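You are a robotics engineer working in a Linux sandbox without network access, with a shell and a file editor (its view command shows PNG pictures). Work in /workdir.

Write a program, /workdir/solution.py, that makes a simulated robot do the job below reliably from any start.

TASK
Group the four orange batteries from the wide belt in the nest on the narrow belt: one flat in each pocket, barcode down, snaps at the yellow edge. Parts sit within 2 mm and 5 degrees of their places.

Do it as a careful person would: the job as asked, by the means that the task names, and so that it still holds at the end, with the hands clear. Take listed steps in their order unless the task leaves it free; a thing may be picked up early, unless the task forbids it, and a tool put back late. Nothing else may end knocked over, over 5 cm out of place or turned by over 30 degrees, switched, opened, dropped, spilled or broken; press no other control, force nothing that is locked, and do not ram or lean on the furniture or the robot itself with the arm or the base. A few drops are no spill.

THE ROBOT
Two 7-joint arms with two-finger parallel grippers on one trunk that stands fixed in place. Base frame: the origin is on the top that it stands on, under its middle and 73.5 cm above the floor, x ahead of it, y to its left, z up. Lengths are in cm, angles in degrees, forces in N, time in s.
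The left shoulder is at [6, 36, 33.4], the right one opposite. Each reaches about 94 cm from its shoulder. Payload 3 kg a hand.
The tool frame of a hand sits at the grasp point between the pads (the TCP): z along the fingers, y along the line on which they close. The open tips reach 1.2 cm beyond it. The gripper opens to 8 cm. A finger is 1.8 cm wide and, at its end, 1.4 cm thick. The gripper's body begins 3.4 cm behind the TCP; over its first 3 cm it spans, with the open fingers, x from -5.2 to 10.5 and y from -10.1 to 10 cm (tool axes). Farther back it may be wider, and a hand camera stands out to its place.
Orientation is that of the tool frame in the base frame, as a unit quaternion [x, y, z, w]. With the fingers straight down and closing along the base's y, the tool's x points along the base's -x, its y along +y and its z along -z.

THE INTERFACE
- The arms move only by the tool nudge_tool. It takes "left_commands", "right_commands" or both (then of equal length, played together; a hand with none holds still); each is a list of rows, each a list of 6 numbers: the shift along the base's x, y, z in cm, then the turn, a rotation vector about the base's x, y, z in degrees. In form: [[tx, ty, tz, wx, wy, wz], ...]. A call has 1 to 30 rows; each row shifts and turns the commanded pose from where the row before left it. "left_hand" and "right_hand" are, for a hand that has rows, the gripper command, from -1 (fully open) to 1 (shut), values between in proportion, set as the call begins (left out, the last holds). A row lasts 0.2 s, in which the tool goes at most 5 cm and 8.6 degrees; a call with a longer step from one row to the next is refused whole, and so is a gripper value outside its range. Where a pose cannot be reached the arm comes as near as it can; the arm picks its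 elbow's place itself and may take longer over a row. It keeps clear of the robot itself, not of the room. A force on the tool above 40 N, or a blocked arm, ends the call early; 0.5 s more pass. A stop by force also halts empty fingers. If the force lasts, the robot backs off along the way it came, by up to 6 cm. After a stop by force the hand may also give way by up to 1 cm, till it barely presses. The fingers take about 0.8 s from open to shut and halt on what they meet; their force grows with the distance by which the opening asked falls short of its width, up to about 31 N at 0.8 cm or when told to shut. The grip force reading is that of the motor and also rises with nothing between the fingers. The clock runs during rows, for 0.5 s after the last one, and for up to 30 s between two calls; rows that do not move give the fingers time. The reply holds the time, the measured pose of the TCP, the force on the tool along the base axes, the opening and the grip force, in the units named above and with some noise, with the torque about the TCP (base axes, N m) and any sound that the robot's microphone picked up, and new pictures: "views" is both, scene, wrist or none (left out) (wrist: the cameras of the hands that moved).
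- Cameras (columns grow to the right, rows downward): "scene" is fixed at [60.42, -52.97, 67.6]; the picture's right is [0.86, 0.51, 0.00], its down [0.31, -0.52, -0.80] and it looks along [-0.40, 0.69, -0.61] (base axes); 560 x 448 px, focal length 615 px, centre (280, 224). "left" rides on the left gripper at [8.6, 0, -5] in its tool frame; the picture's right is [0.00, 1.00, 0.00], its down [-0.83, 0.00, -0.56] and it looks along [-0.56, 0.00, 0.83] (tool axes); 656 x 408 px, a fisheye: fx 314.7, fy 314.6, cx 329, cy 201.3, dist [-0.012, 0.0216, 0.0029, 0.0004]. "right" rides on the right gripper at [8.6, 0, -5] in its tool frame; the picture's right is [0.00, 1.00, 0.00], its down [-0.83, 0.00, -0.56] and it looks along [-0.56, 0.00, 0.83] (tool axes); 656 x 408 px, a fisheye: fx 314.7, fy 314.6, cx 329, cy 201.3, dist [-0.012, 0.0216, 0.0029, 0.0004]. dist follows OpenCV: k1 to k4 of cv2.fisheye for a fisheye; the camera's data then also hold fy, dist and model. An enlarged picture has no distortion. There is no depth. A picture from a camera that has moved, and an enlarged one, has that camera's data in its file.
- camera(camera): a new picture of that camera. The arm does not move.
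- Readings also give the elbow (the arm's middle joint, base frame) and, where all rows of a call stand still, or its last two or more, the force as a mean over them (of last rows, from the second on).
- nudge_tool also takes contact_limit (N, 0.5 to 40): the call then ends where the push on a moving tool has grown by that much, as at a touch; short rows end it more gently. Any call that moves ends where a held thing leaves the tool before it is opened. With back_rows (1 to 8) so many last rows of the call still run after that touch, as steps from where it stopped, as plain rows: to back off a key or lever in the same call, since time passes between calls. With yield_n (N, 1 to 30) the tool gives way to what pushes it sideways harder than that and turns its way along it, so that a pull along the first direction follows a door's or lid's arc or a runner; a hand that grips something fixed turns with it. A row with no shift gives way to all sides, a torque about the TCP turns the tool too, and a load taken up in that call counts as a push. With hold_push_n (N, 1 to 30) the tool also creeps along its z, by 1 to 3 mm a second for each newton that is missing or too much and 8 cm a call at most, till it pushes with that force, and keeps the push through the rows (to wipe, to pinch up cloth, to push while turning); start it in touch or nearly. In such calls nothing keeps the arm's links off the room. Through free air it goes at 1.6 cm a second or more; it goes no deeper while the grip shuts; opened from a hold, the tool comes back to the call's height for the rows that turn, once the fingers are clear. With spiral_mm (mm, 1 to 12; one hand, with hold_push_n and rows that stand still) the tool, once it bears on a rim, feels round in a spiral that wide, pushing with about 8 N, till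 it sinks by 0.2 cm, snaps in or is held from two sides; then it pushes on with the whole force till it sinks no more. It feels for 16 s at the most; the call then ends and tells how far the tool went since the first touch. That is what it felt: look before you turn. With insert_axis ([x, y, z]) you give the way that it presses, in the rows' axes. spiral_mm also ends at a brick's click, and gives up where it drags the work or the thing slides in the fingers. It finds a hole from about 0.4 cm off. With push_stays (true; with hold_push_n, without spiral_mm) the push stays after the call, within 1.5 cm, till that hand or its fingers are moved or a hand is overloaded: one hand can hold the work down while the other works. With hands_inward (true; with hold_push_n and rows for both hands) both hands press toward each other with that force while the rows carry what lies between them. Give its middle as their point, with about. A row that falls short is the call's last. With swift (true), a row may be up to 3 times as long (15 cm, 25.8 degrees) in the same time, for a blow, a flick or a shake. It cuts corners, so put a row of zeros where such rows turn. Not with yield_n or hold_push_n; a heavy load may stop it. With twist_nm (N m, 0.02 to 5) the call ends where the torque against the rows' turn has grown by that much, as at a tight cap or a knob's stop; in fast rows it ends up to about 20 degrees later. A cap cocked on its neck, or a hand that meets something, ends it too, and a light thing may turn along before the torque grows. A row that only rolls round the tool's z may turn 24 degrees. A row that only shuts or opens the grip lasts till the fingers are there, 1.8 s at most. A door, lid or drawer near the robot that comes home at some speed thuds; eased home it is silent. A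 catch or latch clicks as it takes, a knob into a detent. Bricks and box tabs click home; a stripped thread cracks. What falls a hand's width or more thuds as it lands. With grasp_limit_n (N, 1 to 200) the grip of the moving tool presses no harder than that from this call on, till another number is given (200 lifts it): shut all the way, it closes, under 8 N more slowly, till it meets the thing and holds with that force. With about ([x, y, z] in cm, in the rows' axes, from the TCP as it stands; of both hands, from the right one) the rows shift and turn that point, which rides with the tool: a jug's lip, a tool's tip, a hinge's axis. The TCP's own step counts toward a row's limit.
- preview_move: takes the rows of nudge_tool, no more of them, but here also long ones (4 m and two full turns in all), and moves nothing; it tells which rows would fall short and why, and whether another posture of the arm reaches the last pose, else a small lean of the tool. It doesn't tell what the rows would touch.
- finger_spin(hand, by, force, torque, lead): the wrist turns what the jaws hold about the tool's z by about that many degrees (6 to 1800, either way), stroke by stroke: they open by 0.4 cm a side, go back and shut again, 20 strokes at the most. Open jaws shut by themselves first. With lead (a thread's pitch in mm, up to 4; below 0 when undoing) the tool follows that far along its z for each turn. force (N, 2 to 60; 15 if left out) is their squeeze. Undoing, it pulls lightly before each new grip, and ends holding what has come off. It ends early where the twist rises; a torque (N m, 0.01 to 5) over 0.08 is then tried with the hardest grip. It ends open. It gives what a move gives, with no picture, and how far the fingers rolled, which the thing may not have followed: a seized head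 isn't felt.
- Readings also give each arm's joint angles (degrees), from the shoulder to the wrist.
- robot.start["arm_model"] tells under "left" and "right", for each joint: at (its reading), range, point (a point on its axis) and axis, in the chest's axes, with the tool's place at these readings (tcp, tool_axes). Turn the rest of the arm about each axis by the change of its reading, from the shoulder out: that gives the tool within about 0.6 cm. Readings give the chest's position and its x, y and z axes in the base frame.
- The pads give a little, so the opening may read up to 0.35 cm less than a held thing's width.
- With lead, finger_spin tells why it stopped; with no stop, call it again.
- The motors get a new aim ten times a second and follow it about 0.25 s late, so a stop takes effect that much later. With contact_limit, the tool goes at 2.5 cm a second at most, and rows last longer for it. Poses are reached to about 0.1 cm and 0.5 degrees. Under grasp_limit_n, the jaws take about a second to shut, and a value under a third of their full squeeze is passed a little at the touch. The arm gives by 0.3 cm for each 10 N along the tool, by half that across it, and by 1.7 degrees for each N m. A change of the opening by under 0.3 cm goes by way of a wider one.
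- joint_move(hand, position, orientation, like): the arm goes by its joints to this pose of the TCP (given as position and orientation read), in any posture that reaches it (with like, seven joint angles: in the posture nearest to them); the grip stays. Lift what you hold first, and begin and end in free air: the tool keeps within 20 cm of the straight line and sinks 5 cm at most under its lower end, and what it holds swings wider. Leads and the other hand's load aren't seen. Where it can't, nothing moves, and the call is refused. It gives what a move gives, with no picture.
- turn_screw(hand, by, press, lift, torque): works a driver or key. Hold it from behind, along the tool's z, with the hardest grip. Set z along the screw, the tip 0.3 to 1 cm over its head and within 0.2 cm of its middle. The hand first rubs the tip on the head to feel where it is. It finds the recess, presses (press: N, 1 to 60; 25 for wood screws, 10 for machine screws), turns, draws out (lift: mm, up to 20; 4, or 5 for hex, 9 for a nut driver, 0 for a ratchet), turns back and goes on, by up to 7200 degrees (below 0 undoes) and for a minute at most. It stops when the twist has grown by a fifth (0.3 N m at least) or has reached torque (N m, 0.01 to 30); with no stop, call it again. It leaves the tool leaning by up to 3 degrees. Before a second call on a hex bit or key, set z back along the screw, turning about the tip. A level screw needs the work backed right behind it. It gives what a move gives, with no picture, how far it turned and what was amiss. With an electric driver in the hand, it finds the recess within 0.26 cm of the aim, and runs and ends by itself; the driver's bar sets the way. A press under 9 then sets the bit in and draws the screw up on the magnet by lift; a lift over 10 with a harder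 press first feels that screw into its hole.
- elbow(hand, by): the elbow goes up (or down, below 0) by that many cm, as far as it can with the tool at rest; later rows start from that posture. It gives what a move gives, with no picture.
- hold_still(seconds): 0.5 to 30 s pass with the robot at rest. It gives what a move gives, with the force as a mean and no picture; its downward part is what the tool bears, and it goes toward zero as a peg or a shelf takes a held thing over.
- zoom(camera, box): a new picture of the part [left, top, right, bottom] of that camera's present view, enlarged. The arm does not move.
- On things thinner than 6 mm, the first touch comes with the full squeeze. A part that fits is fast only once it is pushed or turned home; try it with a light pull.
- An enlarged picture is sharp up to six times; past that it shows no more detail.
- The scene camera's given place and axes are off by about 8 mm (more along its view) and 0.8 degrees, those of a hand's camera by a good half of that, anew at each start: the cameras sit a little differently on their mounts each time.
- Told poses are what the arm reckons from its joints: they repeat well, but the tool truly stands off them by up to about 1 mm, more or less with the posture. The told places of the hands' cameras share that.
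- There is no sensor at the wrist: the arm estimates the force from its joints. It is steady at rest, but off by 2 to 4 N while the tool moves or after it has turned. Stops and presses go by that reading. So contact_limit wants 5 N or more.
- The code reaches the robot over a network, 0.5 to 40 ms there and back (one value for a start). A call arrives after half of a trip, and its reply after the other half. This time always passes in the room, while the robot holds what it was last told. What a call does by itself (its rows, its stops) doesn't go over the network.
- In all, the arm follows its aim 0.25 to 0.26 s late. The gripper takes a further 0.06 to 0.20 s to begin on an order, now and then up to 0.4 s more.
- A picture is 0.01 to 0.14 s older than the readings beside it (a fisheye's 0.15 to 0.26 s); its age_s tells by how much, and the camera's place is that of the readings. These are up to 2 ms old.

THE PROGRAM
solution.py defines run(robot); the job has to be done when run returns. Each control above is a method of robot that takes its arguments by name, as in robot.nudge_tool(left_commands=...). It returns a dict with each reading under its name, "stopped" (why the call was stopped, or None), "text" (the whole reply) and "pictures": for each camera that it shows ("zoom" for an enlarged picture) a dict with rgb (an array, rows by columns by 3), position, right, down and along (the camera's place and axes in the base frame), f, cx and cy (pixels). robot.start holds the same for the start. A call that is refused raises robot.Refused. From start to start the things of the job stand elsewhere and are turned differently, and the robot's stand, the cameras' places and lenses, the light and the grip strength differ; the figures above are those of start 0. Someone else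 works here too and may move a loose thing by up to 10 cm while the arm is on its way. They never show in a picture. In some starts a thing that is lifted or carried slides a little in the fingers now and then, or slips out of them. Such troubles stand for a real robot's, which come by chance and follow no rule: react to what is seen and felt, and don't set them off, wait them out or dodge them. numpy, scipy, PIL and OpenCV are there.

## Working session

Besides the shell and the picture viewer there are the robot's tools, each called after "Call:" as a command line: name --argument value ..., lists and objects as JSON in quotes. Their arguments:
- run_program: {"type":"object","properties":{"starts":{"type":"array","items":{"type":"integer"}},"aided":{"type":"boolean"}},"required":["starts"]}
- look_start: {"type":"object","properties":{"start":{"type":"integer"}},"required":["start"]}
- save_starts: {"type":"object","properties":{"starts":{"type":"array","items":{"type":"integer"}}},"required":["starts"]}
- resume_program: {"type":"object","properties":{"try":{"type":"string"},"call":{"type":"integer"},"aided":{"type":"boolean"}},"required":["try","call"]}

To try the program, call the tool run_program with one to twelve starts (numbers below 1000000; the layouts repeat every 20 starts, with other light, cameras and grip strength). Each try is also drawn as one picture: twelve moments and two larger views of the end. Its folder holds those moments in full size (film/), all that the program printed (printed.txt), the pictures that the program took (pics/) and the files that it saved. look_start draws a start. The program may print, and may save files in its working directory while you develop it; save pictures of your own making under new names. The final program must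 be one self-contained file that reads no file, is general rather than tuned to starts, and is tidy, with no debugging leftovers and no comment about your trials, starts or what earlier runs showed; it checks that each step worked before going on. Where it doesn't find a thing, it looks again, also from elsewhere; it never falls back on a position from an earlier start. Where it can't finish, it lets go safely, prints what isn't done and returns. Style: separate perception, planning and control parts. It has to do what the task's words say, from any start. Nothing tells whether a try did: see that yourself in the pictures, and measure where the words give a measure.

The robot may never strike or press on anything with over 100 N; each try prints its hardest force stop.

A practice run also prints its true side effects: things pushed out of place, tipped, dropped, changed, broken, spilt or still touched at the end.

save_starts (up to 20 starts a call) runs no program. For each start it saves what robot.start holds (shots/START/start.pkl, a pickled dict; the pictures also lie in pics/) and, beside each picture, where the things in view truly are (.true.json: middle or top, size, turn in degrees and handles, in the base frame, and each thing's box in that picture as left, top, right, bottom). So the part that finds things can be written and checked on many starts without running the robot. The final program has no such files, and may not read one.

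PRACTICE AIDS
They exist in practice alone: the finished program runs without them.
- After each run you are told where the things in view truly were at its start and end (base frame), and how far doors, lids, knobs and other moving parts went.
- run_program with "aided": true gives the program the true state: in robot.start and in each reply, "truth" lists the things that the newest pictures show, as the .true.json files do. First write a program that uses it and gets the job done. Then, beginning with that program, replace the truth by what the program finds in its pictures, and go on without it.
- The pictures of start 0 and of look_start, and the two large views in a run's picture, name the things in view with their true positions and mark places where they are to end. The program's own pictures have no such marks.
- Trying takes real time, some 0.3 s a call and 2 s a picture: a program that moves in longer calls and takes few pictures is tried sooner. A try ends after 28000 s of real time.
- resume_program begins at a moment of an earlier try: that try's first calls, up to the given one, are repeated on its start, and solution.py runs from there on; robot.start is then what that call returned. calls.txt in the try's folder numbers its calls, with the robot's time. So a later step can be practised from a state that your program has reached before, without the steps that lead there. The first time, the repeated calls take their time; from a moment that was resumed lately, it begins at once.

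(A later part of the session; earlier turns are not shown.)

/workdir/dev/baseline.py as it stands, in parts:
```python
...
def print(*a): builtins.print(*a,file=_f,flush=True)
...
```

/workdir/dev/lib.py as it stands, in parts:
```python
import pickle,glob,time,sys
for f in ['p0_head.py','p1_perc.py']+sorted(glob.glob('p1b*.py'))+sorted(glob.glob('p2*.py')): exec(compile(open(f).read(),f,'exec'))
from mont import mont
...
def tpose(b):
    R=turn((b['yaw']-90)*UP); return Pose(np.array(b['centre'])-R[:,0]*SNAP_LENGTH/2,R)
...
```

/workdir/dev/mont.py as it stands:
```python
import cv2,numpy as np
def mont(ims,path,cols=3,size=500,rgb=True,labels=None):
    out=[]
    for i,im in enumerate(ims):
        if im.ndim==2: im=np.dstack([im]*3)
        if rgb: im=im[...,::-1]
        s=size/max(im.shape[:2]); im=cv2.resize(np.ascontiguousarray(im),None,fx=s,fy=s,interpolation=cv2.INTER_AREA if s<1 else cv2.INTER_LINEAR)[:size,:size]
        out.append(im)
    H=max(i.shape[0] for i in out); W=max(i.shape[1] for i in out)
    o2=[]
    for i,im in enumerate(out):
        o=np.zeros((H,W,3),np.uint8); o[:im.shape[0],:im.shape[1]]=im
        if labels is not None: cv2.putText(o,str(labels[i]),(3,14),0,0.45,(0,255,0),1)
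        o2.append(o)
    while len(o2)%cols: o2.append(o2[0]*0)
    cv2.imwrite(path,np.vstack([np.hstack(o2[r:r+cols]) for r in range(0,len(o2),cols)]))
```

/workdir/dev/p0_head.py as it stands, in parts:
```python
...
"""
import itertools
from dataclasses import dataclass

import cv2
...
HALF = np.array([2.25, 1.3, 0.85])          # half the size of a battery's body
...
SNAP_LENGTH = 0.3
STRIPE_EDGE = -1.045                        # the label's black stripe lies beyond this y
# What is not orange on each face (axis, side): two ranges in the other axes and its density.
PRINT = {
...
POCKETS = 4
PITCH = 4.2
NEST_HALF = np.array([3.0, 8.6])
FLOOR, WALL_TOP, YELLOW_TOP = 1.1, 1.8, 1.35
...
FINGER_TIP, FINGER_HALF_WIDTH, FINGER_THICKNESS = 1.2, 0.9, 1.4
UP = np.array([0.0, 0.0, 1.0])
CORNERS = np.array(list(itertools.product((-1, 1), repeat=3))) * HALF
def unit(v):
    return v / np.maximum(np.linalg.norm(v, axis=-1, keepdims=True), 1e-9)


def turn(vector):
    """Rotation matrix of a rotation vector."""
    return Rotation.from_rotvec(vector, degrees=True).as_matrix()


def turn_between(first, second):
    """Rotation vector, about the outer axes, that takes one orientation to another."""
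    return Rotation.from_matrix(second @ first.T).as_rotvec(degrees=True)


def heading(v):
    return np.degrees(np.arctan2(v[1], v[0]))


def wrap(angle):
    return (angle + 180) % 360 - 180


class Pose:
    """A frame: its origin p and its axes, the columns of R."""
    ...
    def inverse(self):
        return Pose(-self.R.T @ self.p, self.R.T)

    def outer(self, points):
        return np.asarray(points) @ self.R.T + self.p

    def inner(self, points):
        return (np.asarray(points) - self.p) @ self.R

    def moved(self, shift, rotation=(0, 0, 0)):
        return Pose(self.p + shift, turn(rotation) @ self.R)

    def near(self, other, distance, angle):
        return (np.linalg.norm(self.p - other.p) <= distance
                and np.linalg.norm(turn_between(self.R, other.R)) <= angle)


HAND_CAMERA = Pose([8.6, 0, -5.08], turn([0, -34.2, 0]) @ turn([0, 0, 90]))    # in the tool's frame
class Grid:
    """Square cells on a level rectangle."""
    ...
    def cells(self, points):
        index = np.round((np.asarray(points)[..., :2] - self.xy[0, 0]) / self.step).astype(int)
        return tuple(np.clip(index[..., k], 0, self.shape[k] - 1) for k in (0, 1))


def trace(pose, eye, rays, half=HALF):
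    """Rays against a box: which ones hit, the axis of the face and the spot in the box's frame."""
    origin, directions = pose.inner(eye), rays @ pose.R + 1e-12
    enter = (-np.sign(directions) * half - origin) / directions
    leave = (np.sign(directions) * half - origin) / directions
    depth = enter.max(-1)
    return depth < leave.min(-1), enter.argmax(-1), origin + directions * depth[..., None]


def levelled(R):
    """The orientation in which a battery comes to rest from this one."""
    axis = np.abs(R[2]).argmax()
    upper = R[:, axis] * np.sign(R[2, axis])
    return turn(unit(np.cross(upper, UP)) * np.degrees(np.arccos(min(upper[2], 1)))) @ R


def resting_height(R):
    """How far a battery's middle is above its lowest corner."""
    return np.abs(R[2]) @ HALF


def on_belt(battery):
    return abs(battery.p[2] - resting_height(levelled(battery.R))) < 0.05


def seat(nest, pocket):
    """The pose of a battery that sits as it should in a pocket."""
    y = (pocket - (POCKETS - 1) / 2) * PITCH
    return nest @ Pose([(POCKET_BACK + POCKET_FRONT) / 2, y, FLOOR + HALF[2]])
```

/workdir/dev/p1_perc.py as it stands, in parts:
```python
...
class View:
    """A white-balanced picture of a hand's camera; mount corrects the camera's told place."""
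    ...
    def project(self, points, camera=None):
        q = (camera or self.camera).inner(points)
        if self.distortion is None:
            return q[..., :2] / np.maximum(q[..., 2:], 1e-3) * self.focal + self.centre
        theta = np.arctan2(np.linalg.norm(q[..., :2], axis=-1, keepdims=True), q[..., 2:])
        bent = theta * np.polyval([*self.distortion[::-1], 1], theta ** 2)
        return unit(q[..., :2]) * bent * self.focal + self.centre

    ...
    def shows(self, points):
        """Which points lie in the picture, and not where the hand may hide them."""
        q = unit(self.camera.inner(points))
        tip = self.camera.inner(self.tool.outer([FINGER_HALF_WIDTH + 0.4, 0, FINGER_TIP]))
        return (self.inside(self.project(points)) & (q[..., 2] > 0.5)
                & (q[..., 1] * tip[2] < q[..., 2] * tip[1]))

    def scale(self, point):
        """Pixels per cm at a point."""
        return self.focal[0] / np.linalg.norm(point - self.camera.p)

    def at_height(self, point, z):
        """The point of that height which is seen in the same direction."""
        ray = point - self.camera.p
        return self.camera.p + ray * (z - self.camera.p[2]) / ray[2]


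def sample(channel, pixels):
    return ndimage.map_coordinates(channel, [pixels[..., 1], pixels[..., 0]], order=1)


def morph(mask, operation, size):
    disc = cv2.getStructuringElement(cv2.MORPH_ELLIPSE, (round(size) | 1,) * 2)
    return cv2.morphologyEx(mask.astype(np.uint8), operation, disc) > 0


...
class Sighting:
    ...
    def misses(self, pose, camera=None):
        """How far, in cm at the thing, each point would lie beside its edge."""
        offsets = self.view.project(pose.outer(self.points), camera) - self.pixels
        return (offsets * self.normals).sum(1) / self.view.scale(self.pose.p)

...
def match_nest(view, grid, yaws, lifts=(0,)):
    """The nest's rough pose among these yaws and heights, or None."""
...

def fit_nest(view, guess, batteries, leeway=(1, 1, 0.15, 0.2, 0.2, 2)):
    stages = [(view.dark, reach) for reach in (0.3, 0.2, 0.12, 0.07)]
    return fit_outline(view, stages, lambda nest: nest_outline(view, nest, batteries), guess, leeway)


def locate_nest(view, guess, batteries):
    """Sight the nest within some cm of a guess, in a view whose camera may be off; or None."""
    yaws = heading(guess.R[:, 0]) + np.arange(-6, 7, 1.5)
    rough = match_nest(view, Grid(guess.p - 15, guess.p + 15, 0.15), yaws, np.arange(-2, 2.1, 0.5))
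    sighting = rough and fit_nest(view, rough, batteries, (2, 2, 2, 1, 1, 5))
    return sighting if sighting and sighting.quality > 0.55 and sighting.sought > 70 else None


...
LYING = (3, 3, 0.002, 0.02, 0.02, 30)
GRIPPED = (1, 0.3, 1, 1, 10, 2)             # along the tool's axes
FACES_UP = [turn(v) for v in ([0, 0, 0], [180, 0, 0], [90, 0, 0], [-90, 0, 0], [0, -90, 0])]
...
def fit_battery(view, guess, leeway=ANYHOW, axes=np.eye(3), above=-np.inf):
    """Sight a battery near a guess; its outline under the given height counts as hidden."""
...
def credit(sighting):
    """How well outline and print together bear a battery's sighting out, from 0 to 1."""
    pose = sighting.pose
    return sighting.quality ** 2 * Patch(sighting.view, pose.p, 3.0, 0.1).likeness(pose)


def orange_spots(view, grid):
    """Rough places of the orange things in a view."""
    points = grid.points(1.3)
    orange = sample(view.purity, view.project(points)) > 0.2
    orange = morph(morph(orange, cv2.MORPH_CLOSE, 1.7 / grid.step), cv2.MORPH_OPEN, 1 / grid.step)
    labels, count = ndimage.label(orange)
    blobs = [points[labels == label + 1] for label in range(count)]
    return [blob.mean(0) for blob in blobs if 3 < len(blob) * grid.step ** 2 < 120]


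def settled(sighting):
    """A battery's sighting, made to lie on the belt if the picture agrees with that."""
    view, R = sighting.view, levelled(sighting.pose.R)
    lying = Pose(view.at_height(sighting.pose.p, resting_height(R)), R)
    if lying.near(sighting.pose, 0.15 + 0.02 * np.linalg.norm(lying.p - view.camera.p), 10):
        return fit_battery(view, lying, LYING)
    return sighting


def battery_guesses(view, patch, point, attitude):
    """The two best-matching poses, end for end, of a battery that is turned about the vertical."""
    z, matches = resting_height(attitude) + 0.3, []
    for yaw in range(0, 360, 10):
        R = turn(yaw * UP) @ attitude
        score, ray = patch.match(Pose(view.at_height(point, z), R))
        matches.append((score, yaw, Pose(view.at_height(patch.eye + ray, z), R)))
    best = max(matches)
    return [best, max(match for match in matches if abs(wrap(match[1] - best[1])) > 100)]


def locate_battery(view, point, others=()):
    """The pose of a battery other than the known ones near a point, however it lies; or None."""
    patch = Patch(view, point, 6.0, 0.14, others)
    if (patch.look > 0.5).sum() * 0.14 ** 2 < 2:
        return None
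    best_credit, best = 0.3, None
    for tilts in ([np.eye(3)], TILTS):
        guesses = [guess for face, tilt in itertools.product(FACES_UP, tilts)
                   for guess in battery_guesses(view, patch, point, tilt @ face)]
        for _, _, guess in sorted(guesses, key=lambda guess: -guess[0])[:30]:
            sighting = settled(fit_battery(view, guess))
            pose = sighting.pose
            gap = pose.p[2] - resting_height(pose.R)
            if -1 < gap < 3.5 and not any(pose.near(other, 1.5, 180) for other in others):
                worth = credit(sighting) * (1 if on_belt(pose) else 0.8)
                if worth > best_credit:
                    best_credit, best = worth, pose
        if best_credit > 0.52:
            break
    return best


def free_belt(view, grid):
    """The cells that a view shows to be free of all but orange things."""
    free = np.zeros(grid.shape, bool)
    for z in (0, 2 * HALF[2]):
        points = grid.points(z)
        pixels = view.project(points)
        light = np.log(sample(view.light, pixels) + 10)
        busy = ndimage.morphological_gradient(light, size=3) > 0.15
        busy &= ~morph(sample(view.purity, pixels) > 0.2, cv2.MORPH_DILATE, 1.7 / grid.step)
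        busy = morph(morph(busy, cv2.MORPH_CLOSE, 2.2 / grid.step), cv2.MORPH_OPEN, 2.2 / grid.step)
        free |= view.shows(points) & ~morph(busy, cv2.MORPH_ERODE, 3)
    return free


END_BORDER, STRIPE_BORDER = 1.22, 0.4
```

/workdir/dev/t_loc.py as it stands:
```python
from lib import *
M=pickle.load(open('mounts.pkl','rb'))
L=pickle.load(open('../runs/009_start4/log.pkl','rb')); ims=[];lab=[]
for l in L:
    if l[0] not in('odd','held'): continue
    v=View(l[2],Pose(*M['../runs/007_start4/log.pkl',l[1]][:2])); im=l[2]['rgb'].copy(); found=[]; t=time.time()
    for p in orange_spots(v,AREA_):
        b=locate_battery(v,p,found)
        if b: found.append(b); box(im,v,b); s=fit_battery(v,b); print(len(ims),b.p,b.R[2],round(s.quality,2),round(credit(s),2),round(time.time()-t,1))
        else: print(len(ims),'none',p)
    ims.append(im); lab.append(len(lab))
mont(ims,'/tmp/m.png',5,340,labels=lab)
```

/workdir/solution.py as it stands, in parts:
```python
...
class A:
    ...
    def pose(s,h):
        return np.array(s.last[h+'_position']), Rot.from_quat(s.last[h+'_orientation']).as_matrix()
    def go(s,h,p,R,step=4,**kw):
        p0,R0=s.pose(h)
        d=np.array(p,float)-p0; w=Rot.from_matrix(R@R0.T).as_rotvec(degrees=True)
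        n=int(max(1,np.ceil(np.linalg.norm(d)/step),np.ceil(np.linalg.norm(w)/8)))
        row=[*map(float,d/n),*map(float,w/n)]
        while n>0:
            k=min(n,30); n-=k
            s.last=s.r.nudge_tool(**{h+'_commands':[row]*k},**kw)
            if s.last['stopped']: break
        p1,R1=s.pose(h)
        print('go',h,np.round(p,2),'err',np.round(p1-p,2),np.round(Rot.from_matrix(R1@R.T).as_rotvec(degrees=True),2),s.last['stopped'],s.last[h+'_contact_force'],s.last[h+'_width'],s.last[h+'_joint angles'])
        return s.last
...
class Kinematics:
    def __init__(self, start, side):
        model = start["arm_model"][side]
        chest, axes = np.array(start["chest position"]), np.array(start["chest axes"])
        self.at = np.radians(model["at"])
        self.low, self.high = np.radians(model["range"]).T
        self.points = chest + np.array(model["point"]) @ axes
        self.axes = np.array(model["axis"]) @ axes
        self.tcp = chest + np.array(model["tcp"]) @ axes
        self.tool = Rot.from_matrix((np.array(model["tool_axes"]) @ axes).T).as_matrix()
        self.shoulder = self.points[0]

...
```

View /tmp/m.png

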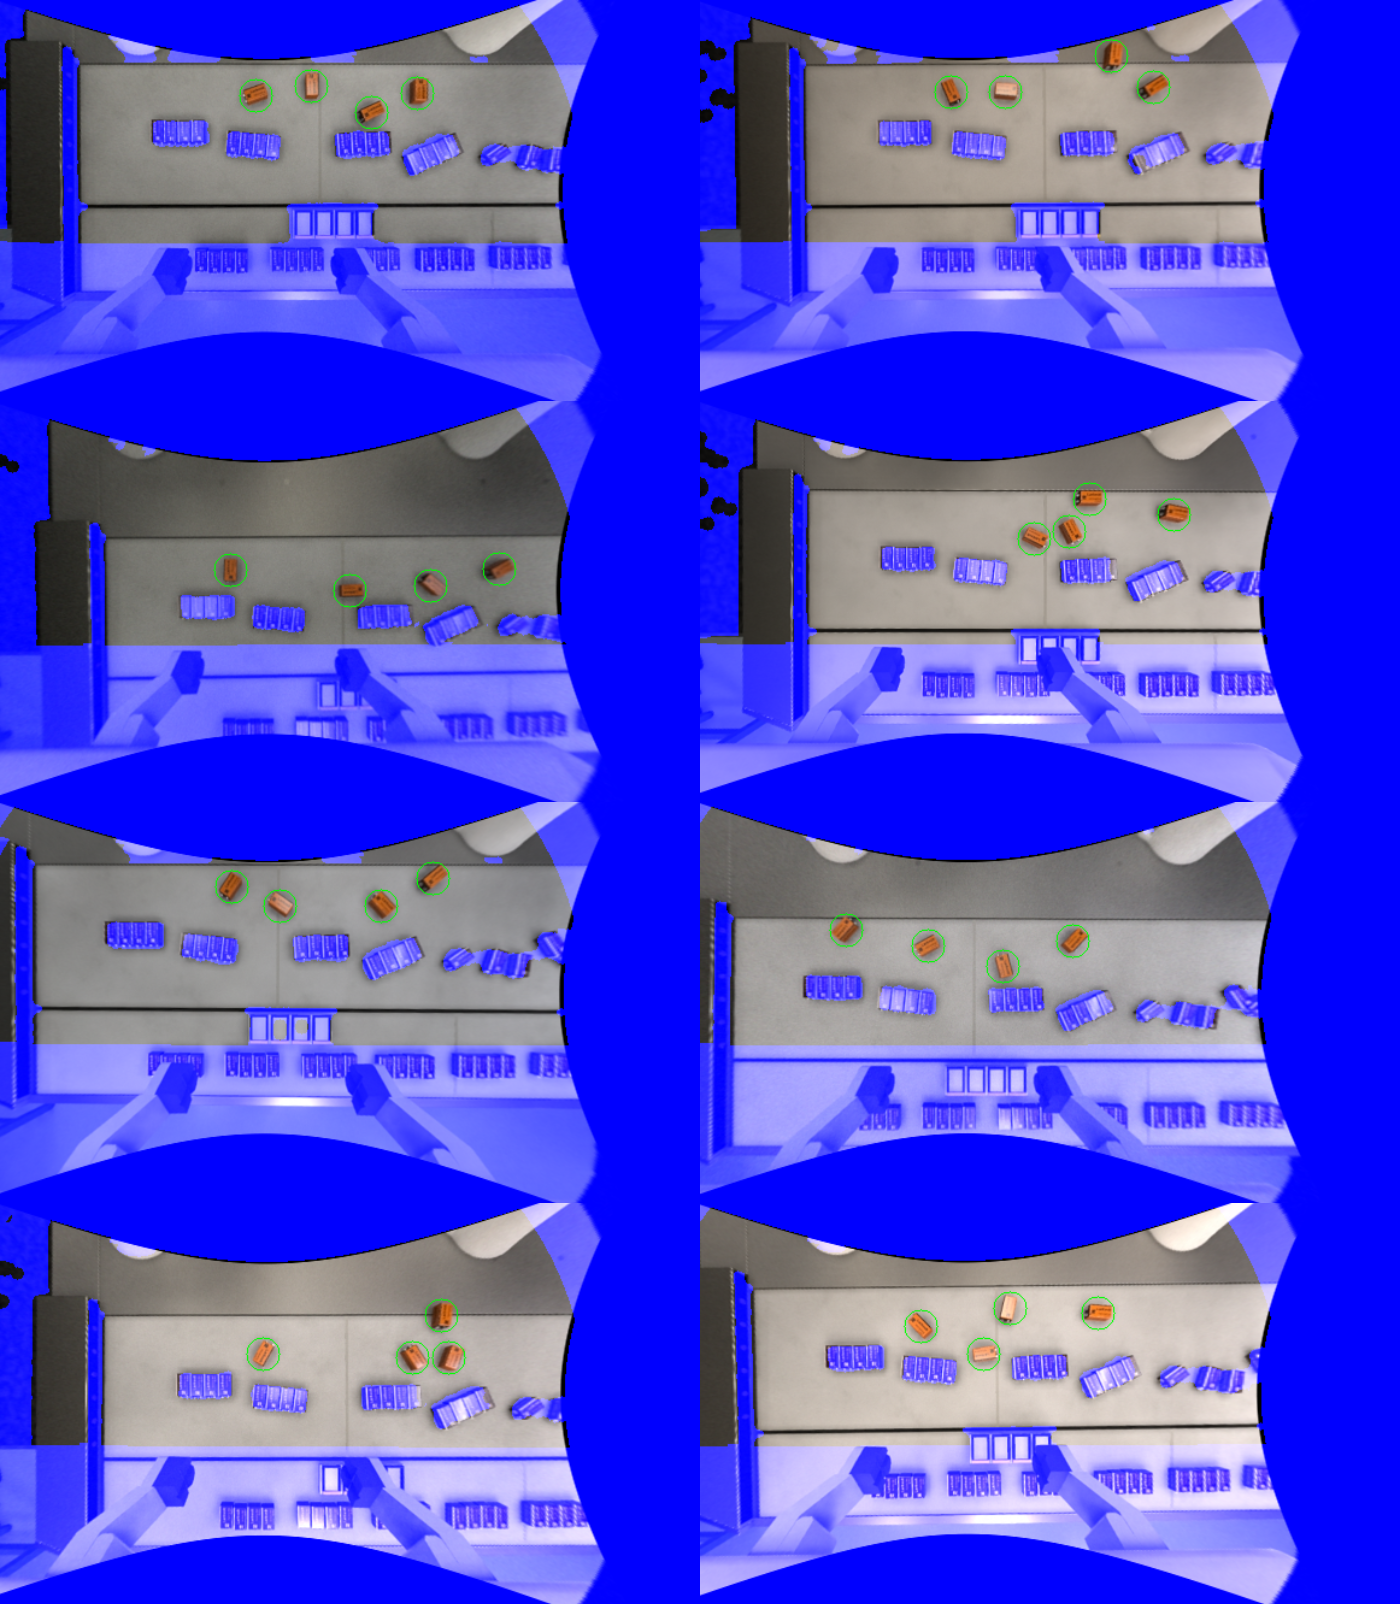

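```bash
cd /workdir/dev; grep -h -A1 "^opened" ../runs/007_start4/mylog.txt | cut -c1-200 | head -8; grep -h -B3 "^opened" ../runs/007_start4/mylog.txt | grep ^go | cut -c1-330 | head; grep -h STOP ../runs/007*/mylog.txt | cut -c1-400 | head -3; grep -h REFUSED ../runs/00*/mylog.txt | cut -c1-260 | head; ls ../runs/008_start13; sed -n 1,12p ../runs/008_start13/mylog.txt | cut -c1-300; python - <<'E'
import pickle
s=pickle.load(open('/workdir/shots/2/start.pkl','rb')); print(s.keys()); print({k:v for k,v in s['pictures']['left'].items() if k!='rgb'}); print(s['arm_model']['left']['range'])
E
```

```text
opened 2.94 [1.9, 1.2, 0.4] [53.59, -6.83, 3.26]
go left [53.64 -6.8  12.  ] err [ 0.06 -0.01 -0.02] [ 0.    0.23 -0.34] None [0.9, 1.1, 0.7] 2.94 [68.6, 35.9, -29.0, 105.6, 24.0, 44.8, 26.5]
--
opened 2.94 [-0.1, 1.0, 1.0] [53.66, -2.62, 3.27]
go left [53.64 -2.6  12.  ] err [0.03 0.05 0.05] [0.   0.34 0.  ] None [-0.4, 2.4, -0.4] 2.94 [16.8, 30.2, 23.0, 112.7, -17.1, 40.6, -129.8]
--
opened 2.94 [1.2, -0.3, -1.4] [53.54, 1.56, 3.25]
go left [53.64  1.6  12.  ] err [0.05 0.01 0.03] [0.11 0.   0.34] None [0.1, 0.5, -1.0] 2.94 [38.9, 24.5, -3.1, 119.1, 2.0, 36.5, 34.7]
go left [53.64 -6.8   4.2 ] err [-0.01  0.   -0.02] [ 0.11 -0.23  0.23] None [4.4, -4.5, -3.3] 2.53 [66.7, 44.7, -25.8, 104.0, 29.4, 38.0, 24.0]
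go left [53.64 -6.8   2.7 ] err [-0.05 -0.03  0.57] [ 0.11 -0.23  0.23] stopped in row 8 (left hand): the force on the tool changed by as much as was asked; the commanded pose now lies on the row's line, as far along as the tool got [1.6, 1.8, 0.8] 2.53 [66.1, 45.8, -25.1, 103.5, 29.7, 37.3, 23.8]
go left [53.64 -2.6   4.2 ] err [ 0.04 -0.04  0.03] [ 0.11 -0.34 -0.23] None [-1.3, -0.2, 0.7] 2.53 [20.8, 39.2, 18.0, 111.1, -21.6, 32.8, -126.9]
go left [53.64 -2.6   2.7 ] err [ 0.01 -0.03  0.57] [0.11 0.11 0.11] stopped in row 9 (left hand): the force on the tool changed by as much as was asked; the commanded pose now lies on the row's line, as far along as the tool got [-0.7, 1.2, 1.3] 2.53 [20.9, 40.4, 17.8, 110.5, -21.8, 32.4, -126.6]
go left [53.64  1.6   4.2 ] err [-0.05  0.07  0.  ] [ 0.23 -0.34  0.23] None [-1.6, 0.8, 0.7] 2.53 [38.9, 34.2, -2.8, 117.9, 2.7, 27.9, 34.3]
go left [53.64  1.6   2.7 ] err [ 0.02 -0.03  0.57] [ 0.11  0.11 -0.34] stopped in row 9 (left hand): the force on the tool changed by as much as was asked; the commanded pose now lies on the row's line, as far along as the tool got [1.8, -0.1, 0.5] 2.53 [38.4, 35.6, -2.4, 117.1, 2.9, 27.5, 33.6]
go right [53.64  5.8   4.2 ] err [0.02 0.07 0.04] [-0.23  0.    0.11] None [1.9, 0.9, 0.5] 2.53 [23.9, 41.8, 17.9, 105.9, -20.9, 35.7, -125.5]
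go right [53.64  5.8   2.7 ] err [-0.05 -0.03  0.48] [-0.23  0.    0.11] stopped in row 11 (right hand): the force on the tool changed by as much as was asked; the commanded pose now lies on the row's line, as far along as the tool got [0.1, -1.0, 2.4] 2.53 [24.1, 42.9, 17.5, 105.7, -21.4, 34.7, -125.1]
STOP clock: 82.7
STOP clock: 24.4
STOP clock: 53.7
REFUSED right [14.3 20.8 11. ] it found no way there; nothing moved
REFUSED right [20.6 29.1 11. ] it found no way there; nothing moved
REFUSED right [25.  33.5 11. ] it found no way there; nothing moved
REFUSED left [ 27.6 -34.7  11. ] it found no way there; nothing moved
REFUSED right [25.7 26.1 11. ] it found no way there; nothing moved
REFUSED noik left [ 64.74824913 -10.5         14.51049285]
calls.txt
film
film.png
mylog.txt
pics
printed.txt
solution.py
park 11 51 30
   [25.7, 26.1] ['every row is in reach', 'every row is in reach']
   [14.3, 20.8] ['row 1, 2, 3 (row 1: meet the other arm; short by 1.5 cm and 3.0; ;  turned by [2.0, 15.0, 0.0] about the base ', 'row 1, 2, 3 (row 1: meet the other arm; short by 1.5 cm and 5.0; ;  turned by [2.0, 15.0, 0.0] about the base ']
   [20.6, 29.1] ['row 1, 2, 3 (row 1: meet the other arm; short by 5.6 cm and 19.0; ;  turned by [7.0, 29.0, 0.0] about the base', 'every row is in reach']
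   [25, 33.5] ['row 1, 2, 3 (row 1: meet the other arm; short by 9.5 cm and 43.0; ;  turned by [3.0, 15.0, 0.0] about the base', "row 1, 2, 3 (row 1: meet the robot's body; short by 2.3 cm and 1.0; ;  turned by [3.0, 15.0, 0.0] about the ba"]
   [24.4, 40.4] ['row 1, 2, 3 (row 1: meet the other arm; short by 4.7 cm and 7.0; ;  turned by [22.0, 20.0, 0.0] about the base', 'row 1, 2 (row 1: meet the other arm; short by 4.1 cm and 11.0; another posture of the arm reaches the last pos']
park 30 51 30
   [25.7, 26.1] ['every row is in reach', 'every row is in reach']
   [14.3, 20.8] ['row 1, 2, 3 (row 1: meet the other arm; short by 2.0 cm and 4.0; ;  turned by [2.0, 15.0, 0.0] about the base ', 'row 1, 2, 3 (row 1: meet the other arm; short by 2.2 cm and 8.0; ;  turned by [2.0, 15.0, 0.0] about the base ']
   [20.6, 29.1] ['row 1, 2, 3 (row 1: meet the other arm; short by 5.6 cm and 20.0; ;  turned by [7.0, 29.0, 0.0] about the base', 'every row is in reach']
   [25, 33.5] ['row 1, 2, 3 (row 1: meet the other arm; short by 10.1 cm and 46.0; ;  turned by [3.0, 15.0, 0.0] about the bas', "row 1, 2, 3 (row 1: meet the robot's body; short by 2.3 cm and 1.0; ;  turned by [3.0, 15.0, 0.0] about the ba"]
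   [24.4, 40.4] ['row 1, 2, 3 (row 1: meet the other arm; short by 7.1 cm and 10.0; ;  turned by [22.0, 20.0, 0.0] about the bas', 'row 1, 2, 3 (row 1: meet the other arm; short by 6.1 cm and 16.0; another posture of the arm reaches the last ']
dict_keys(['stopped', 'text', 'clock', 'left_position', 'left_orientation', 'left_contact_force', 'left_wrist_torque', 'left_width', 'left_finger_force', 'left_joint angles', 'left_elbow', 'right_position', 'right_orientation', 'right_contact_force', 'right_wrist_torque', 'right_width', 'right_finger_force', 'right_joint angles', 'right_elbow', 'chest position', 'chest axes', 'pictures', 'arm_model'])
{'position': array([-1.73, 77.97, 39.99]), 'right': array([-0.0015,  1.    ,  0.001 ]), 'down': array([8.276e-01, 7.000e-04, 5.615e-01]), 'along': array([ 0.5615,  0.0017, -0.8276]), 'f': 314.7, 'cx': 329.0, 'cy': 201.3, 'fy': 314.6, 'dist': array([-0.012 ,  0.0216,  0.0029,  0.0004]), 'model': 'fisheye', 'age_s': 0.185}
[[-164.0, 164.0], [-99.0, 99.0], [-164.0, 164.0], [6.0, 174.0], [-164.0, 164.0], [-33.0, 179.0], [-209.0, 119.0]]
```

```bash
cd /workdir/dev; python - <<'E'
s=open('p1_perc.py').read()
s=s.replace("\n\nEND_BORDER, STRIPE_BORDER = 1.22, 0.4\n","")
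s=s.replace("def battery_guesses(view, patch, point, attitude):","def battery_guesses(view, patch, point, attitude, ground):").replace("z, matches = resting_height(attitude) + 0.3, []","z, matches = ground + resting_height(attitude) + 0.3, []")
s=s.replace("def locate_battery(view, point, others=()):","def locate_battery(view, point, others=(), in_nest=False):")
s=s.replace('''    best_credit, best = 0.3, None
    for tilts in''','''    ground, above = (FLOOR, HIDDEN_BY_WALLS) if in_nest else (0, -np.inf)
    best_credit, best = 0.3, None
    for tilts in''').replace("tilt @ face)]","tilt @ face, ground)]").replace("settled(fit_battery(view, guess))","settled(fit_battery(view, guess, above=above))")
s=s.replace("GRIPPED = (","HIDDEN_BY_WALLS = WALL_TOP + 0.3\nGRIPPED = (")
s=s.replace("leeway=(1, 1, 0.15, 0.2, 0.2, 2)","leeway=(1, 1, 0.02, 0.05, 0.05, 0.3)")
a=s.index("def orange_spots"); b=s.index("def settled")
s=s[:a]+'''def orange_spots(view, known=()):
    """Rough places of what is orange in a view, apart from the known batteries."""
    points = AREA.points(1.3)
    orange = sample(view.purity, view.project(points)) > 0.2
    for battery in known:
        rays = points[orange] - view.camera.p
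        orange[orange] = ~trace(battery, view.camera.p, rays, HALF + 0.6)[0]
    orange = morph(morph(orange, cv2.MORPH_CLOSE, 1.7), cv2.MORPH_OPEN, 1)
    labels, count = ndimage.label(orange)
    blobs = [points[labels == label + 1] for label in range(count)]
    return [blob.mean(0) for blob in blobs if 3 < len(blob) * AREA.step ** 2 < 120]


def still_there(view, battery):
    """False if a view shows that a battery is not where it was."""
    core = battery.outer(0.45 * CORNERS + 0.4 * HALF * np.round(battery.R[2]))
    if not view.shows(core).all():
        return True
    orange = ndimage.maximum_filter(view.purity, round(0.5 * view.scale(battery.p)) | 1) > 0.17
    return sample(orange.astype(float), view.project(core)).mean() > 0.4


'''+s[b:]
s=s.replace('''def morph(mask, operation, size):
    disc = cv2.getStructuringElement(cv2.MORPH_ELLIPSE, (round(size) | 1,) * 2)''','''def morph(mask, operation, diameter):
    """Morphology on a mask over the work area."""
    disc = cv2.getStructuringElement(cv2.MORPH_ELLIPSE, (round(diameter / AREA.step) | 1,) * 2)''')
a=s.index("def free_belt")
s=s[:a]+'''def is_unmistakable(view, battery):
    """Only a look at the label or the barcode tells for sure how a battery lies."""
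    return abs(unit(view.camera.p - battery.p) @ battery.R[:, 2]) > 0.3


def follow_battery(view, battery, in_nest):
    """A known battery's pose in a new view, or None if it is no longer about there."""
    if on_belt(battery):
        sighting = fit_battery(view, battery, LYING)
    else:
        sighting = fit_battery(view, battery, PROPPED, above=HIDDEN_BY_WALLS if in_nest else -np.inf)
    return sighting.pose if sighting.quality > 0.6 and sighting.pose.near(battery, 1, 12) else None


def held_battery(view, expected):
    """The pose of the battery between the fingers, even if it has slid; or None."""
    axes, best = view.tool.R, None
    for shift, sink, pitch in ((0, 0, 0), (0, 0.5, 0), (0.8, 0, 0), (-0.8, 0, 0), (0, 0.2, 15),
                               (0, 0.2, -15), (1.6, 0, 0), (-1.6, 0, 0)):
        guess = expected.moved(axes @ [shift, 0, sink], pitch * axes[:, 1])
        sighting = fit_battery(view, guess, GRIPPED, axes, HIDDEN_BY_WALLS)
        if best is None or sighting.quality > best.quality:
            best = sighting
        if best.quality > 0.8:
            break
    return best.pose if best.quality > 0.55 and best.pose.near(expected, 2.5, 40) else None


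def is_seated(view, nest, pocket):
    """Does a view from above show a battery flat in the pocket, label up and snaps forward?"""
    place = seat(nest, pocket)
    sightings = [fit_battery(view, place @ Pose(R=turn(flip)), PROPPED, above=HIDDEN_BY_WALLS)
                 for flip in np.vstack([np.zeros(3), 180 * np.eye(3)])]
    credits = [credit(sighting) for sighting in sightings]
    error = place.inverse() @ sightings[0].pose
    return (np.argmax(credits) == 0 and credits[0] > 0.25 and np.hypot(*error.p[:2]) < 0.16
            and error.near(Pose(), 0.45, 4.5))


# ---- the whole scene -----------------------------------------------------------------

def free_belt(view):
    """The cells that a view shows to be free of all but orange things."""
    free = np.zeros(AREA.shape, bool)
    for z in (0, 2 * HALF[2]):
        pixels = view.project(AREA.points(z))
        busy = ndimage.morphological_gradient(np.log(sample(view.light, pixels) + 10), 3) > 0.15
        busy &= ~morph(sample(view.purity, pixels) > 0.2, cv2.MORPH_DILATE, 1.7)
        busy = morph(morph(busy, cv2.MORPH_CLOSE, 2.2), cv2.MORPH_OPEN, 2.2)
        free |= ~morph(busy, cv2.MORPH_ERODE, 0.7)
    return free


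class World:
    """What is known of the nest, the orange batteries and the other things on the belts."""

    def __init__(self):
        self.nest, self.filled, self.loose = None, set(), []
        self.free = np.zeros(AREA.shape, bool)
        self.seen_from = np.full(AREA.shape, np.inf)

    def batteries(self, but=None):
        seated = [seat(self.nest, pocket) for pocket in self.filled]
        return seated + [battery for battery in self.loose if battery is not but]

    def over_nest(self, points, margin=0.0):
        return np.all(np.abs(self.nest.inner(points)[..., :2]) < NEST_HALF + margin, axis=-1)

    def update(self, view):
        """Take in a wide view: map the belt where it is seen best, forget what has gone."""
        points = AREA.points(0)
        distance = np.linalg.norm(points - view.camera.p, axis=-1) ** 2 / view.camera.p[2]
        shown = morph(view.shows(points) & view.shows(points + 2 * UP), cv2.MORPH_ERODE, 2)
        better = shown & (distance < 1.2 * self.seen_from)
        self.free[better], self.seen_from[better] = free_belt(view)[better], distance[better]
        self.loose = [battery for battery in self.loose if still_there(view, battery)]
        self.filled = {k for k in self.filled if still_there(view, seat(self.nest, k))}

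    def heights(self, but=None):
        """The height of whatever stands in each cell."""
        points = AREA.points(0)
        heights = np.where(self.free | self.over_nest(points, 1.3), 0, 2 * HALF[2])
        heights[self.over_nest(points)] = WALL_TOP
        body = np.array(list(itertools.product(np.linspace(-1, 1, 27), repeat=3))) * HALF
        if but is not None and on_belt(but):
            heights[AREA.cells(but.outer(1.15 * body))] = 0
        for battery in self.batteries(but):
            spots = battery.outer(body)
            np.maximum.at(heights, AREA.cells(spots), spots[:, 2])
        return heights


'''
open('p1_perc.py','w').write(s)
s=open('p0_head.py').read()
s=s.replace("# What is not orange on each","END_BORDER, STRIPE_BORDER = 1.22, 0.4       # radians of an edge that are orange, toward these\n# What is not orange on each")
s=s.replace('''def trace(''','''AREA = Grid((2, -65), (85, 80), 0.25)       # all that the arms can reach on the belts


def trace(''')
s=s.replace("axis = np.abs(R[2]).argmax()","axis = np.abs(R[2] / HALF).argmax()")
s=s.replace("import itertools\n","import itertools\nfrom collections import Counter\n")
open('p0_head.py','w').write(s)
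E
sed -i 's/orange_spots(v,AREA_)/orange_spots(v)/' t_loc.py
cat > p2_plan.py <<'E'
# ======================================================================================
# Planning
# ======================================================================================

LEANS = (0, 15, -10, 25, -17, 33, -22, 42)  # about the closing line; above 0 the camera rises
CARRY_HEIGHT = 3.2                          # of a held battery's underside


def tool_axes(yaw, lean=0):
    return turn(yaw * UP) @ turn([0, 180 + lean, 0])


def tool_yaw(R):
    return heading(R[:, 1]) - 90


def viewpoint(target, yaw, lean, distance):
    """The tool pose from which the hand's camera looks at a target."""
    axes = tool_axes(yaw, lean) @ HAND_CAMERA.R
    return Pose(target - distance * axes[:, 2], axes) @ HAND_CAMERA.inverse()


def above_grip(tool, height):
    """A tool pose lifted as straight up as the fingers' flat sides allow."""
    return tool.moved(height * unit(UP - tool.R[2, 1] * tool.R[:, 1]))


def hover_pose(tool):
    """Where the camera has a good look at what the tool is about to grip."""
    return above_grip(tool, 3).moved(-6.5 * tool.R[:, 2])


class Kinematics:
    """One arm's joints, from the model that the robot gives; angles here are in radians."""

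    def __init__(self, start, side):
        model = start["arm_model"][side]
        chest = Pose(start["chest position"], np.transpose(start["chest axes"]))
        self.at = np.radians(model["at"])
        self.low, self.high = np.radians(np.add(model["range"], [5, -5])).T
        self.points, self.axes = chest.outer(model["point"]), model["axis"] @ chest.R.T
        axes = Rotation.from_matrix(np.transpose(model["tool_axes"])).as_matrix()
        self.tool = chest @ Pose(model["tcp"], axes)
        self.shoulder = self.points[0, :2]
        self.columns = np.array([self.shoulder, self.shoulder * [1, -1], [-3, 0]])

    def forward(self, q):
        """The tool's pose and its Jacobian."""
        turns = Rotation.from_rotvec(self.axes * (q - self.at)[:, None]).as_matrix()
        link, points, axes = Pose(), [], []
        for R, point, axis in zip(turns, self.points, self.axes):
            points.append(link.outer(point))
            axes.append(link.R @ axis)
            link = link @ Pose(point - R @ point, R)
        tool = link @ self.tool
        return tool, np.hstack([np.cross(axes, tool.p - points), axes]).T

    def solve(self, goal, q):
        weights = np.array([1, 1, 1, 25, 25, 25])
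        for _ in range(50):
            q = np.clip(q, self.low, self.high)
            tool, jacobian = self.forward(q)
            error = weights * np.r_[goal.p - tool.p, np.radians(turn_between(tool.R, goal.R))]
            if np.linalg.norm(error) < 0.05:
                return q
            ease = np.array([1, 1, 0.3, 1, 0.6, 1, 1.5])
            for _ in range(2):
                A = weights[:, None] * jacobian * ease
                step = ease * (A.T @ np.linalg.solve(A @ A.T + 0.5 * np.eye(6), error))
                ease = ease * np.where(step < 0, q > self.low, q < self.high)
            q = q + step / max(1, np.abs(step).max() / 0.3)
        return None

    def posture(self, goal):
        """Joint angles, elbow up, that reach a pose; None if there are none."""
        bearing = heading(goal.p[:2] - self.shoulder) * np.sign(self.axes[0, 2])
        middle = (self.low[6] + self.high[6]) / 2
        for swivel in (0, 35, -35):
            q = np.radians([bearing - swivel, 20, swivel, 120, 0, 40, 0])
            tool, jacobian = self.forward(q)
            roll = np.radians(tool_yaw(goal.R) - tool_yaw(tool.R)) * np.sign(jacobian[5, 6])
            q[6] = (roll - middle + np.pi) % (2 * np.pi) - np.pi + middle
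            q = self.solve(goal, q)
            if q is not None:
                return q
        return None

    def strain(self, goal):
        """A cost for coming near joint limits or the robot's own columns; inf out of reach."""
        q = self.posture(goal)
        if q is None:
            return np.inf
        room = np.degrees(np.minimum(q - self.low, self.high - q))
        bulges = goal.outer([[0, 10, -5], [0, -10, -5], [10.5, 0, -5], [0, 0, -10], [0, 0, -24]])
        gaps = np.linalg.norm(bulges[:, None, :2] - self.columns, axis=-1).min(1)
        crowding = max(0, np.max([14, 14, 14, 17, 17] - gaps))
        stretch = max(0, 50 - np.degrees(q[3]))
        return 1.5 * np.clip(12 - room, 0, None).sum() + 30 * crowding + 0.5 * stretch


def hand_clearance(heights, tool, opening, margin):
    """How far the hand, taken to be wider by a margin, stays above what stands under it."""
    half = FINGER_HALF_WIDTH + margin
    fingers = [(x, side * (opening / 2 + y), z)
               for z, thick in ((FINGER_TIP, FINGER_THICKNESS), (0.2, 1.5), (-1, 2.5), (-2.2, 3.5))
               for x in np.linspace(-half, half, 7) for y in np.linspace(0.1, thick + margin, 5)
               for side in (-1, 1)]
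    body = [(x, y, -3.4) for x in np.linspace(-5.2, 10.5, 12) for y in np.linspace(-10, 10, 15)
            if x < 5.2 or abs(y) < 4]
    points = tool.outer(fingers + body)
    return np.min(points[:, 2] - heights[AREA.cells(points)])


@dataclass
class Grip:
    """A way to take a battery: across its width (axis 1) or its length (axis 0)."""
    side: str
    axis: int
    hold: Pose                              # the tool in the battery's frame
    opening: float
    fits_pocket: bool                       # else the battery is set down and taken again
    name: tuple

    @property
    def width(self):
        return grip_width(self.axis)


def grip_width(axis):
    return 2 * HALF[axis] + (SNAP_LENGTH if axis == 0 else 0)


def label_up_lean(hold):
    """The lean, within what the belt allows, that brings a held battery's label most upward."""
    label = hold.R[2]
    return np.clip(np.degrees(np.arctan2(label[0], -label[2])), min(LEANS), max(LEANS))


def finger_places(battery, heights, axis, closing, lean, shallow):
    """The cheapest (cost, tool pose, opening) with this closing line and lean."""
    down = unit(closing[2] * closing - UP)
    across = np.cross(closing, down)
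    axes = np.column_stack([across, closing, down]) @ turn([0, lean, 0])
    top = np.min(HALF / np.maximum(np.abs(down @ battery.R), 1e-6))
    sin, cos = np.sin(np.radians(lean)), np.cos(np.radians(lean))
    tip = FINGER_TIP * cos + FINGER_HALF_WIDTH * abs(sin)
    middle = battery.outer([SNAP_LENGTH / 2 * (axis == 0), 0, 0]) - 0.7 * sin * across
    depths = [0] if shallow else [min(0.45, 1.8 - top), 0.8 - top]
    options = []
    for (rank, depth), gap, shift in itertools.product(enumerate(depths), (0.8, 0.35), (0, -1, 1)):
        tool = Pose(middle + (depth - tip) * down + shift * (0.5, 1.0)[axis] * across, axes)
        opening = grip_width(axis) + 2 * gap
        roomy, tight = (hand_clearance(heights, tool, opening, margin) for margin in (0.4, 0.05))
        cost = 6 * rank + 4 * (gap < 0.8) + 7 * abs(shift)
        options.append((cost + 15 * (roomy < 0) + (250 - 50 * tight) * (tight < 0), tool, opening))
        if options[0][0] == 0:
            break
    return min(options, key=lambda option: option[0])


def grip_options(battery, heights, pocket_free):
    """Each way to grip a battery, whichever the arm: (cost, tool, axis, opening, fits, name)."""
    for axis, sign, lean in itertools.product((1, 0), (1, -1), LEANS):
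        closing = sign * battery.R[:, axis]
        if abs(closing[2]) > 0.65:
            continue
        for fits in (True, False) if axis == 1 and pocket_free else (False,):
            cost, tool, opening = finger_places(battery, heights, axis, closing, lean, fits)
            hold = battery.inverse() @ tool
            release = label_up_lean(hold)
            ends_up = tool_axes(0, release) @ hold.R.T
            if fits and not -11 < release < 26:
                continue
            if not fits:
                cost += 100 * (2 - round(levelled(ends_up)[2, 2])) + 100 * (1 - ends_up[2, 2])
            name = (*np.round(battery.p[:2] / 4), axis, sign, lean, fits)
            cost += 0.8 * abs(lean) + 0.3 * abs(release) + 60 * abs(closing[2])
            yield cost, tool, axis, opening, fits, name


def free_pockets(world, battery):
    """The empty pockets that no other loose battery lies on or against."""
    others = [other for other in world.loose if other is not battery]
    return [pocket for pocket in range(POCKETS) if pocket not in world.filled
            and not any(other.near(seat(world.nest, pocket), 5.8, 180) for other in others)]


def choose_grip(world, arms, side_costs, failures):
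    """The next battery to take and how, or None if none is in reach."""
    options = []
    for battery in world.loose:
        pockets = free_pockets(world, battery)
        urgency = 150 if world.over_nest(battery.p, 3) else 0
        for cost, tool, axis, opening, fits, name in grip_options(
                battery, world.heights(battery), bool(pockets)):
            for side, arm in arms.items():
                grip = Grip(side, axis, battery.inverse() @ tool, opening, fits, (side, *name))
                remoteness = abs(np.linalg.norm(tool.p[:2] - arm.shoulder) - 50)
                trouble = 70 * failures[grip.name] + 15 * failures[grip.name[:5]]
                total = cost + side_costs[side] + 0.2 * remoteness + trouble - urgency
                options.append((total, battery, grip, tool))
    best_cost, best = np.inf, None
    for cost, battery, grip, tool in sorted(options, key=lambda option: option[0]):
        if cost >= best_cost:
            break
        arm = arms[grip.side]
        cost += max(arm.strain(tool), arm.strain(hover_pose(tool)))
        if cost < best_cost and grip.fits_pocket:
            cost += choose_pocket(world, arm, grip.hold, battery)[0]
        if cost < best_cost:
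            best_cost, best = cost, (battery, grip)
    return best


def choose_pocket(world, arm, hold, battery=None):
    """The strain of reaching the best free pocket, and that pocket."""
    options = [(np.inf, 0, None)]
    for pocket in free_pockets(world, battery):
        tool = seat(world.nest, pocket) @ hold
        options.append((arm.strain(tool), np.linalg.norm(tool.p[:2] - arm.shoulder), pocket))
    strain, _, pocket = min(options)
    return strain, pocket


def set_down_poses(world, arm, hold, tool):
    """Tool poses, best first, that lay a held battery on free belt, label as far up as can be."""
    heights, lean, options = world.heights(), label_up_lean(hold), []
    room = ndimage.distance_transform_edt(heights == 0) * AREA.step
    behind = world.nest.inner(AREA.points(0))
    costs = 12 * np.clip(5.5 - room, 0, None) + 0.4 * np.linalg.norm(behind, axis=-1)
    costs += 0.2 * np.linalg.norm(AREA.xy - tool.p[:2], axis=-1)
    costs[(behind[..., 0] > -7.5) | (behind[..., 0] < -30)] = np.inf
    for _ in range(8):
        cell = np.unravel_index(costs.argmin(), AREA.shape)
        for swing in range(-135, 181, 45):
            R = tool_axes(tool_yaw(tool.R) + swing, lean) @ hold.R.T
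            goal = Pose([*AREA.xy[cell], resting_height(R)], R) @ hold
            blocked = hand_clearance(heights, goal, 7, 0.5) < -0.3
            options.append((costs[cell] + 0.05 * abs(swing) + 300 * blocked + arm.strain(goal), goal))
        costs[np.linalg.norm(AREA.xy - AREA.xy[cell], axis=-1) < 6] = np.inf
    return [goal for cost, goal in sorted(options, key=lambda option: option[0]) if cost < np.inf]


def belt_route(heights, arm, start, goal):
    """A track that keeps a carried battery over free belt and clear of the robot's columns."""
    grid = Grid(AREA.xy[0, 0], AREA.xy[-1, -1], 1.0)
    room = (ndimage.distance_transform_edt(heights == 0) * AREA.step)[AREA.cells(grid.xy)]
    own, other, trunk = (np.linalg.norm(grid.xy - column, axis=-1) for column in arm.columns)
    shortfalls = np.clip([5 - room, 36 - own, own - 72, 28 - other, 28 - trunk], 0, None)
    costs = 1 + 1.2 * shortfalls.sum(0).ravel()
    index = np.arange(costs.size).reshape(grid.shape)
    here = np.tile(index[:-1, 1:-1].ravel(), 4)
    there = here + np.repeat(np.array([1, -1, 0, 1]) + np.array([0, 1, 1, 1]) * grid.shape[1],
                             len(here) // 4)
    places = grid.xy.reshape(-1, 2)
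    lengths = np.linalg.norm(places[here] - places[there], axis=1) * (costs[here] + costs[there])
    graph = sparse.csr_matrix((lengths, (here, there)), shape=(costs.size,) * 2)
    _, onward = dijkstra(graph, False, index[grid.cells(goal)], return_predecessors=True)
    track, node = [start[:2]], onward[index[grid.cells(start)]]
    while node >= 0:
        track.append(places[node])
        node = onward[node]
    track = ndimage.gaussian_filter1d(np.array(track), 1.5, axis=0, mode="nearest")
    return np.vstack([start[:2], track[1:-1], goal[:2]])


def sweep(track, first, last, swing, when=(0, 1), step=3.0):
    """Poses a row apart along a track, turning by swing about the vertical over a part of it."""
    along = np.r_[0, np.cumsum(np.linalg.norm(np.diff(track, axis=0), axis=1) + 1e-9)]
    tilt = turn_between(first, turn(-swing * UP) @ last)
    shares = np.linspace(0, 1, 201)
    turned = np.interp(shares, when, (0, 1))
    effort = np.maximum(along[-1] / step * np.diff(shares),
                        (abs(swing) + np.linalg.norm(tilt)) / 7 * np.diff(turned))
    effort = np.r_[0, np.cumsum(effort)]
    poses = []
    for mark in np.linspace(0, effort[-1], int(effort[-1]) + 2)[1:]:
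        share, part = np.interp(mark, effort, shares), np.interp(mark, effort, turned)
        place = [np.interp(share * along[-1], along, values) for values in np.transpose(track)]
        poses.append(Pose(place, turn(part * swing * UP) @ turn(part * tilt) @ first))
    return poses


def swings(arm, joints, tool, goal):
    """Turns about the vertical that lead to a goal, the one that suits the wrist's range first."""
    short, q = wrap(tool_yaw(goal.R) - tool_yaw(tool.R)), arm.posture(goal)
    if q is None:
        return [short]
    wanted = np.degrees(arm.forward((q + joints) / 2)[1][5] @ (q - joints))
    both = sorted([short, short - np.copysign(360, short)], key=lambda swing: abs(swing - wanted))
    return [short] if abs(short) < 20 else both


E
cat > p3_ctrl.py <<'E'
# ======================================================================================
# Control
# ======================================================================================

class Setback(Exception):
    """A step did not work out; the job goes on from a fresh look."""


def rows_through(start, poses):
    return [[*(after.p - before.p).tolist(), *turn_between(before.R, after.R).tolist()]
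            for before, after in zip([start] + poses, poses)]


class Arm:
    """One arm with its gripper and its camera."""

    TRAVEL_HEIGHT = 14
    TOUCH = 8

    def __init__(self, robot, side):
        self.robot, self.side, self.readings = robot, side, robot.start
        self.kinematics = Kinematics(robot.start, side)
        self.lens = View(robot.start["pictures"][side])
        self.mount, self.calibrated, self.shut = Pose(), False, False
        self.outward = 1 if side == "left" else -1

    @property
    def tool(self):
        orientation = Rotation.from_quat(self.readings[self.side + "_orientation"])
        return Pose(self.readings[self.side + "_position"], orientation.as_matrix())

    @property
    def width(self):
        return self.readings[self.side + "_width"]

    @property
    def holding(self):
        return self.shut and self.width > 1

    def swings(self, goal):
        joints = np.radians(self.readings[self.side + "_joint angles"])
        return swings(self.kinematics, joints, self.tool, goal)

    def look(self):
        return View(self.robot.camera(camera=self.side)["pictures"][self.side], self.mount)

    def zoom(self, point, radius):
        """An enlarged view of what lies within a radius of a point."""
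        camera = self.tool @ HAND_CAMERA @ self.mount
        half = np.clip(1.1 * radius * self.lens.focal[0] / np.linalg.norm(point - camera.p),
                       25, self.lens.size.min() / 2)
        middle = np.clip(self.lens.project(point, camera), half, self.lens.size - half)
        box = [int(value) for value in (*(middle - half), *(middle + half))]
        return View(self.robot.zoom(camera=self.side, box=box)["pictures"]["zoom"], self.mount)

    def nudge(self, rows, **options):
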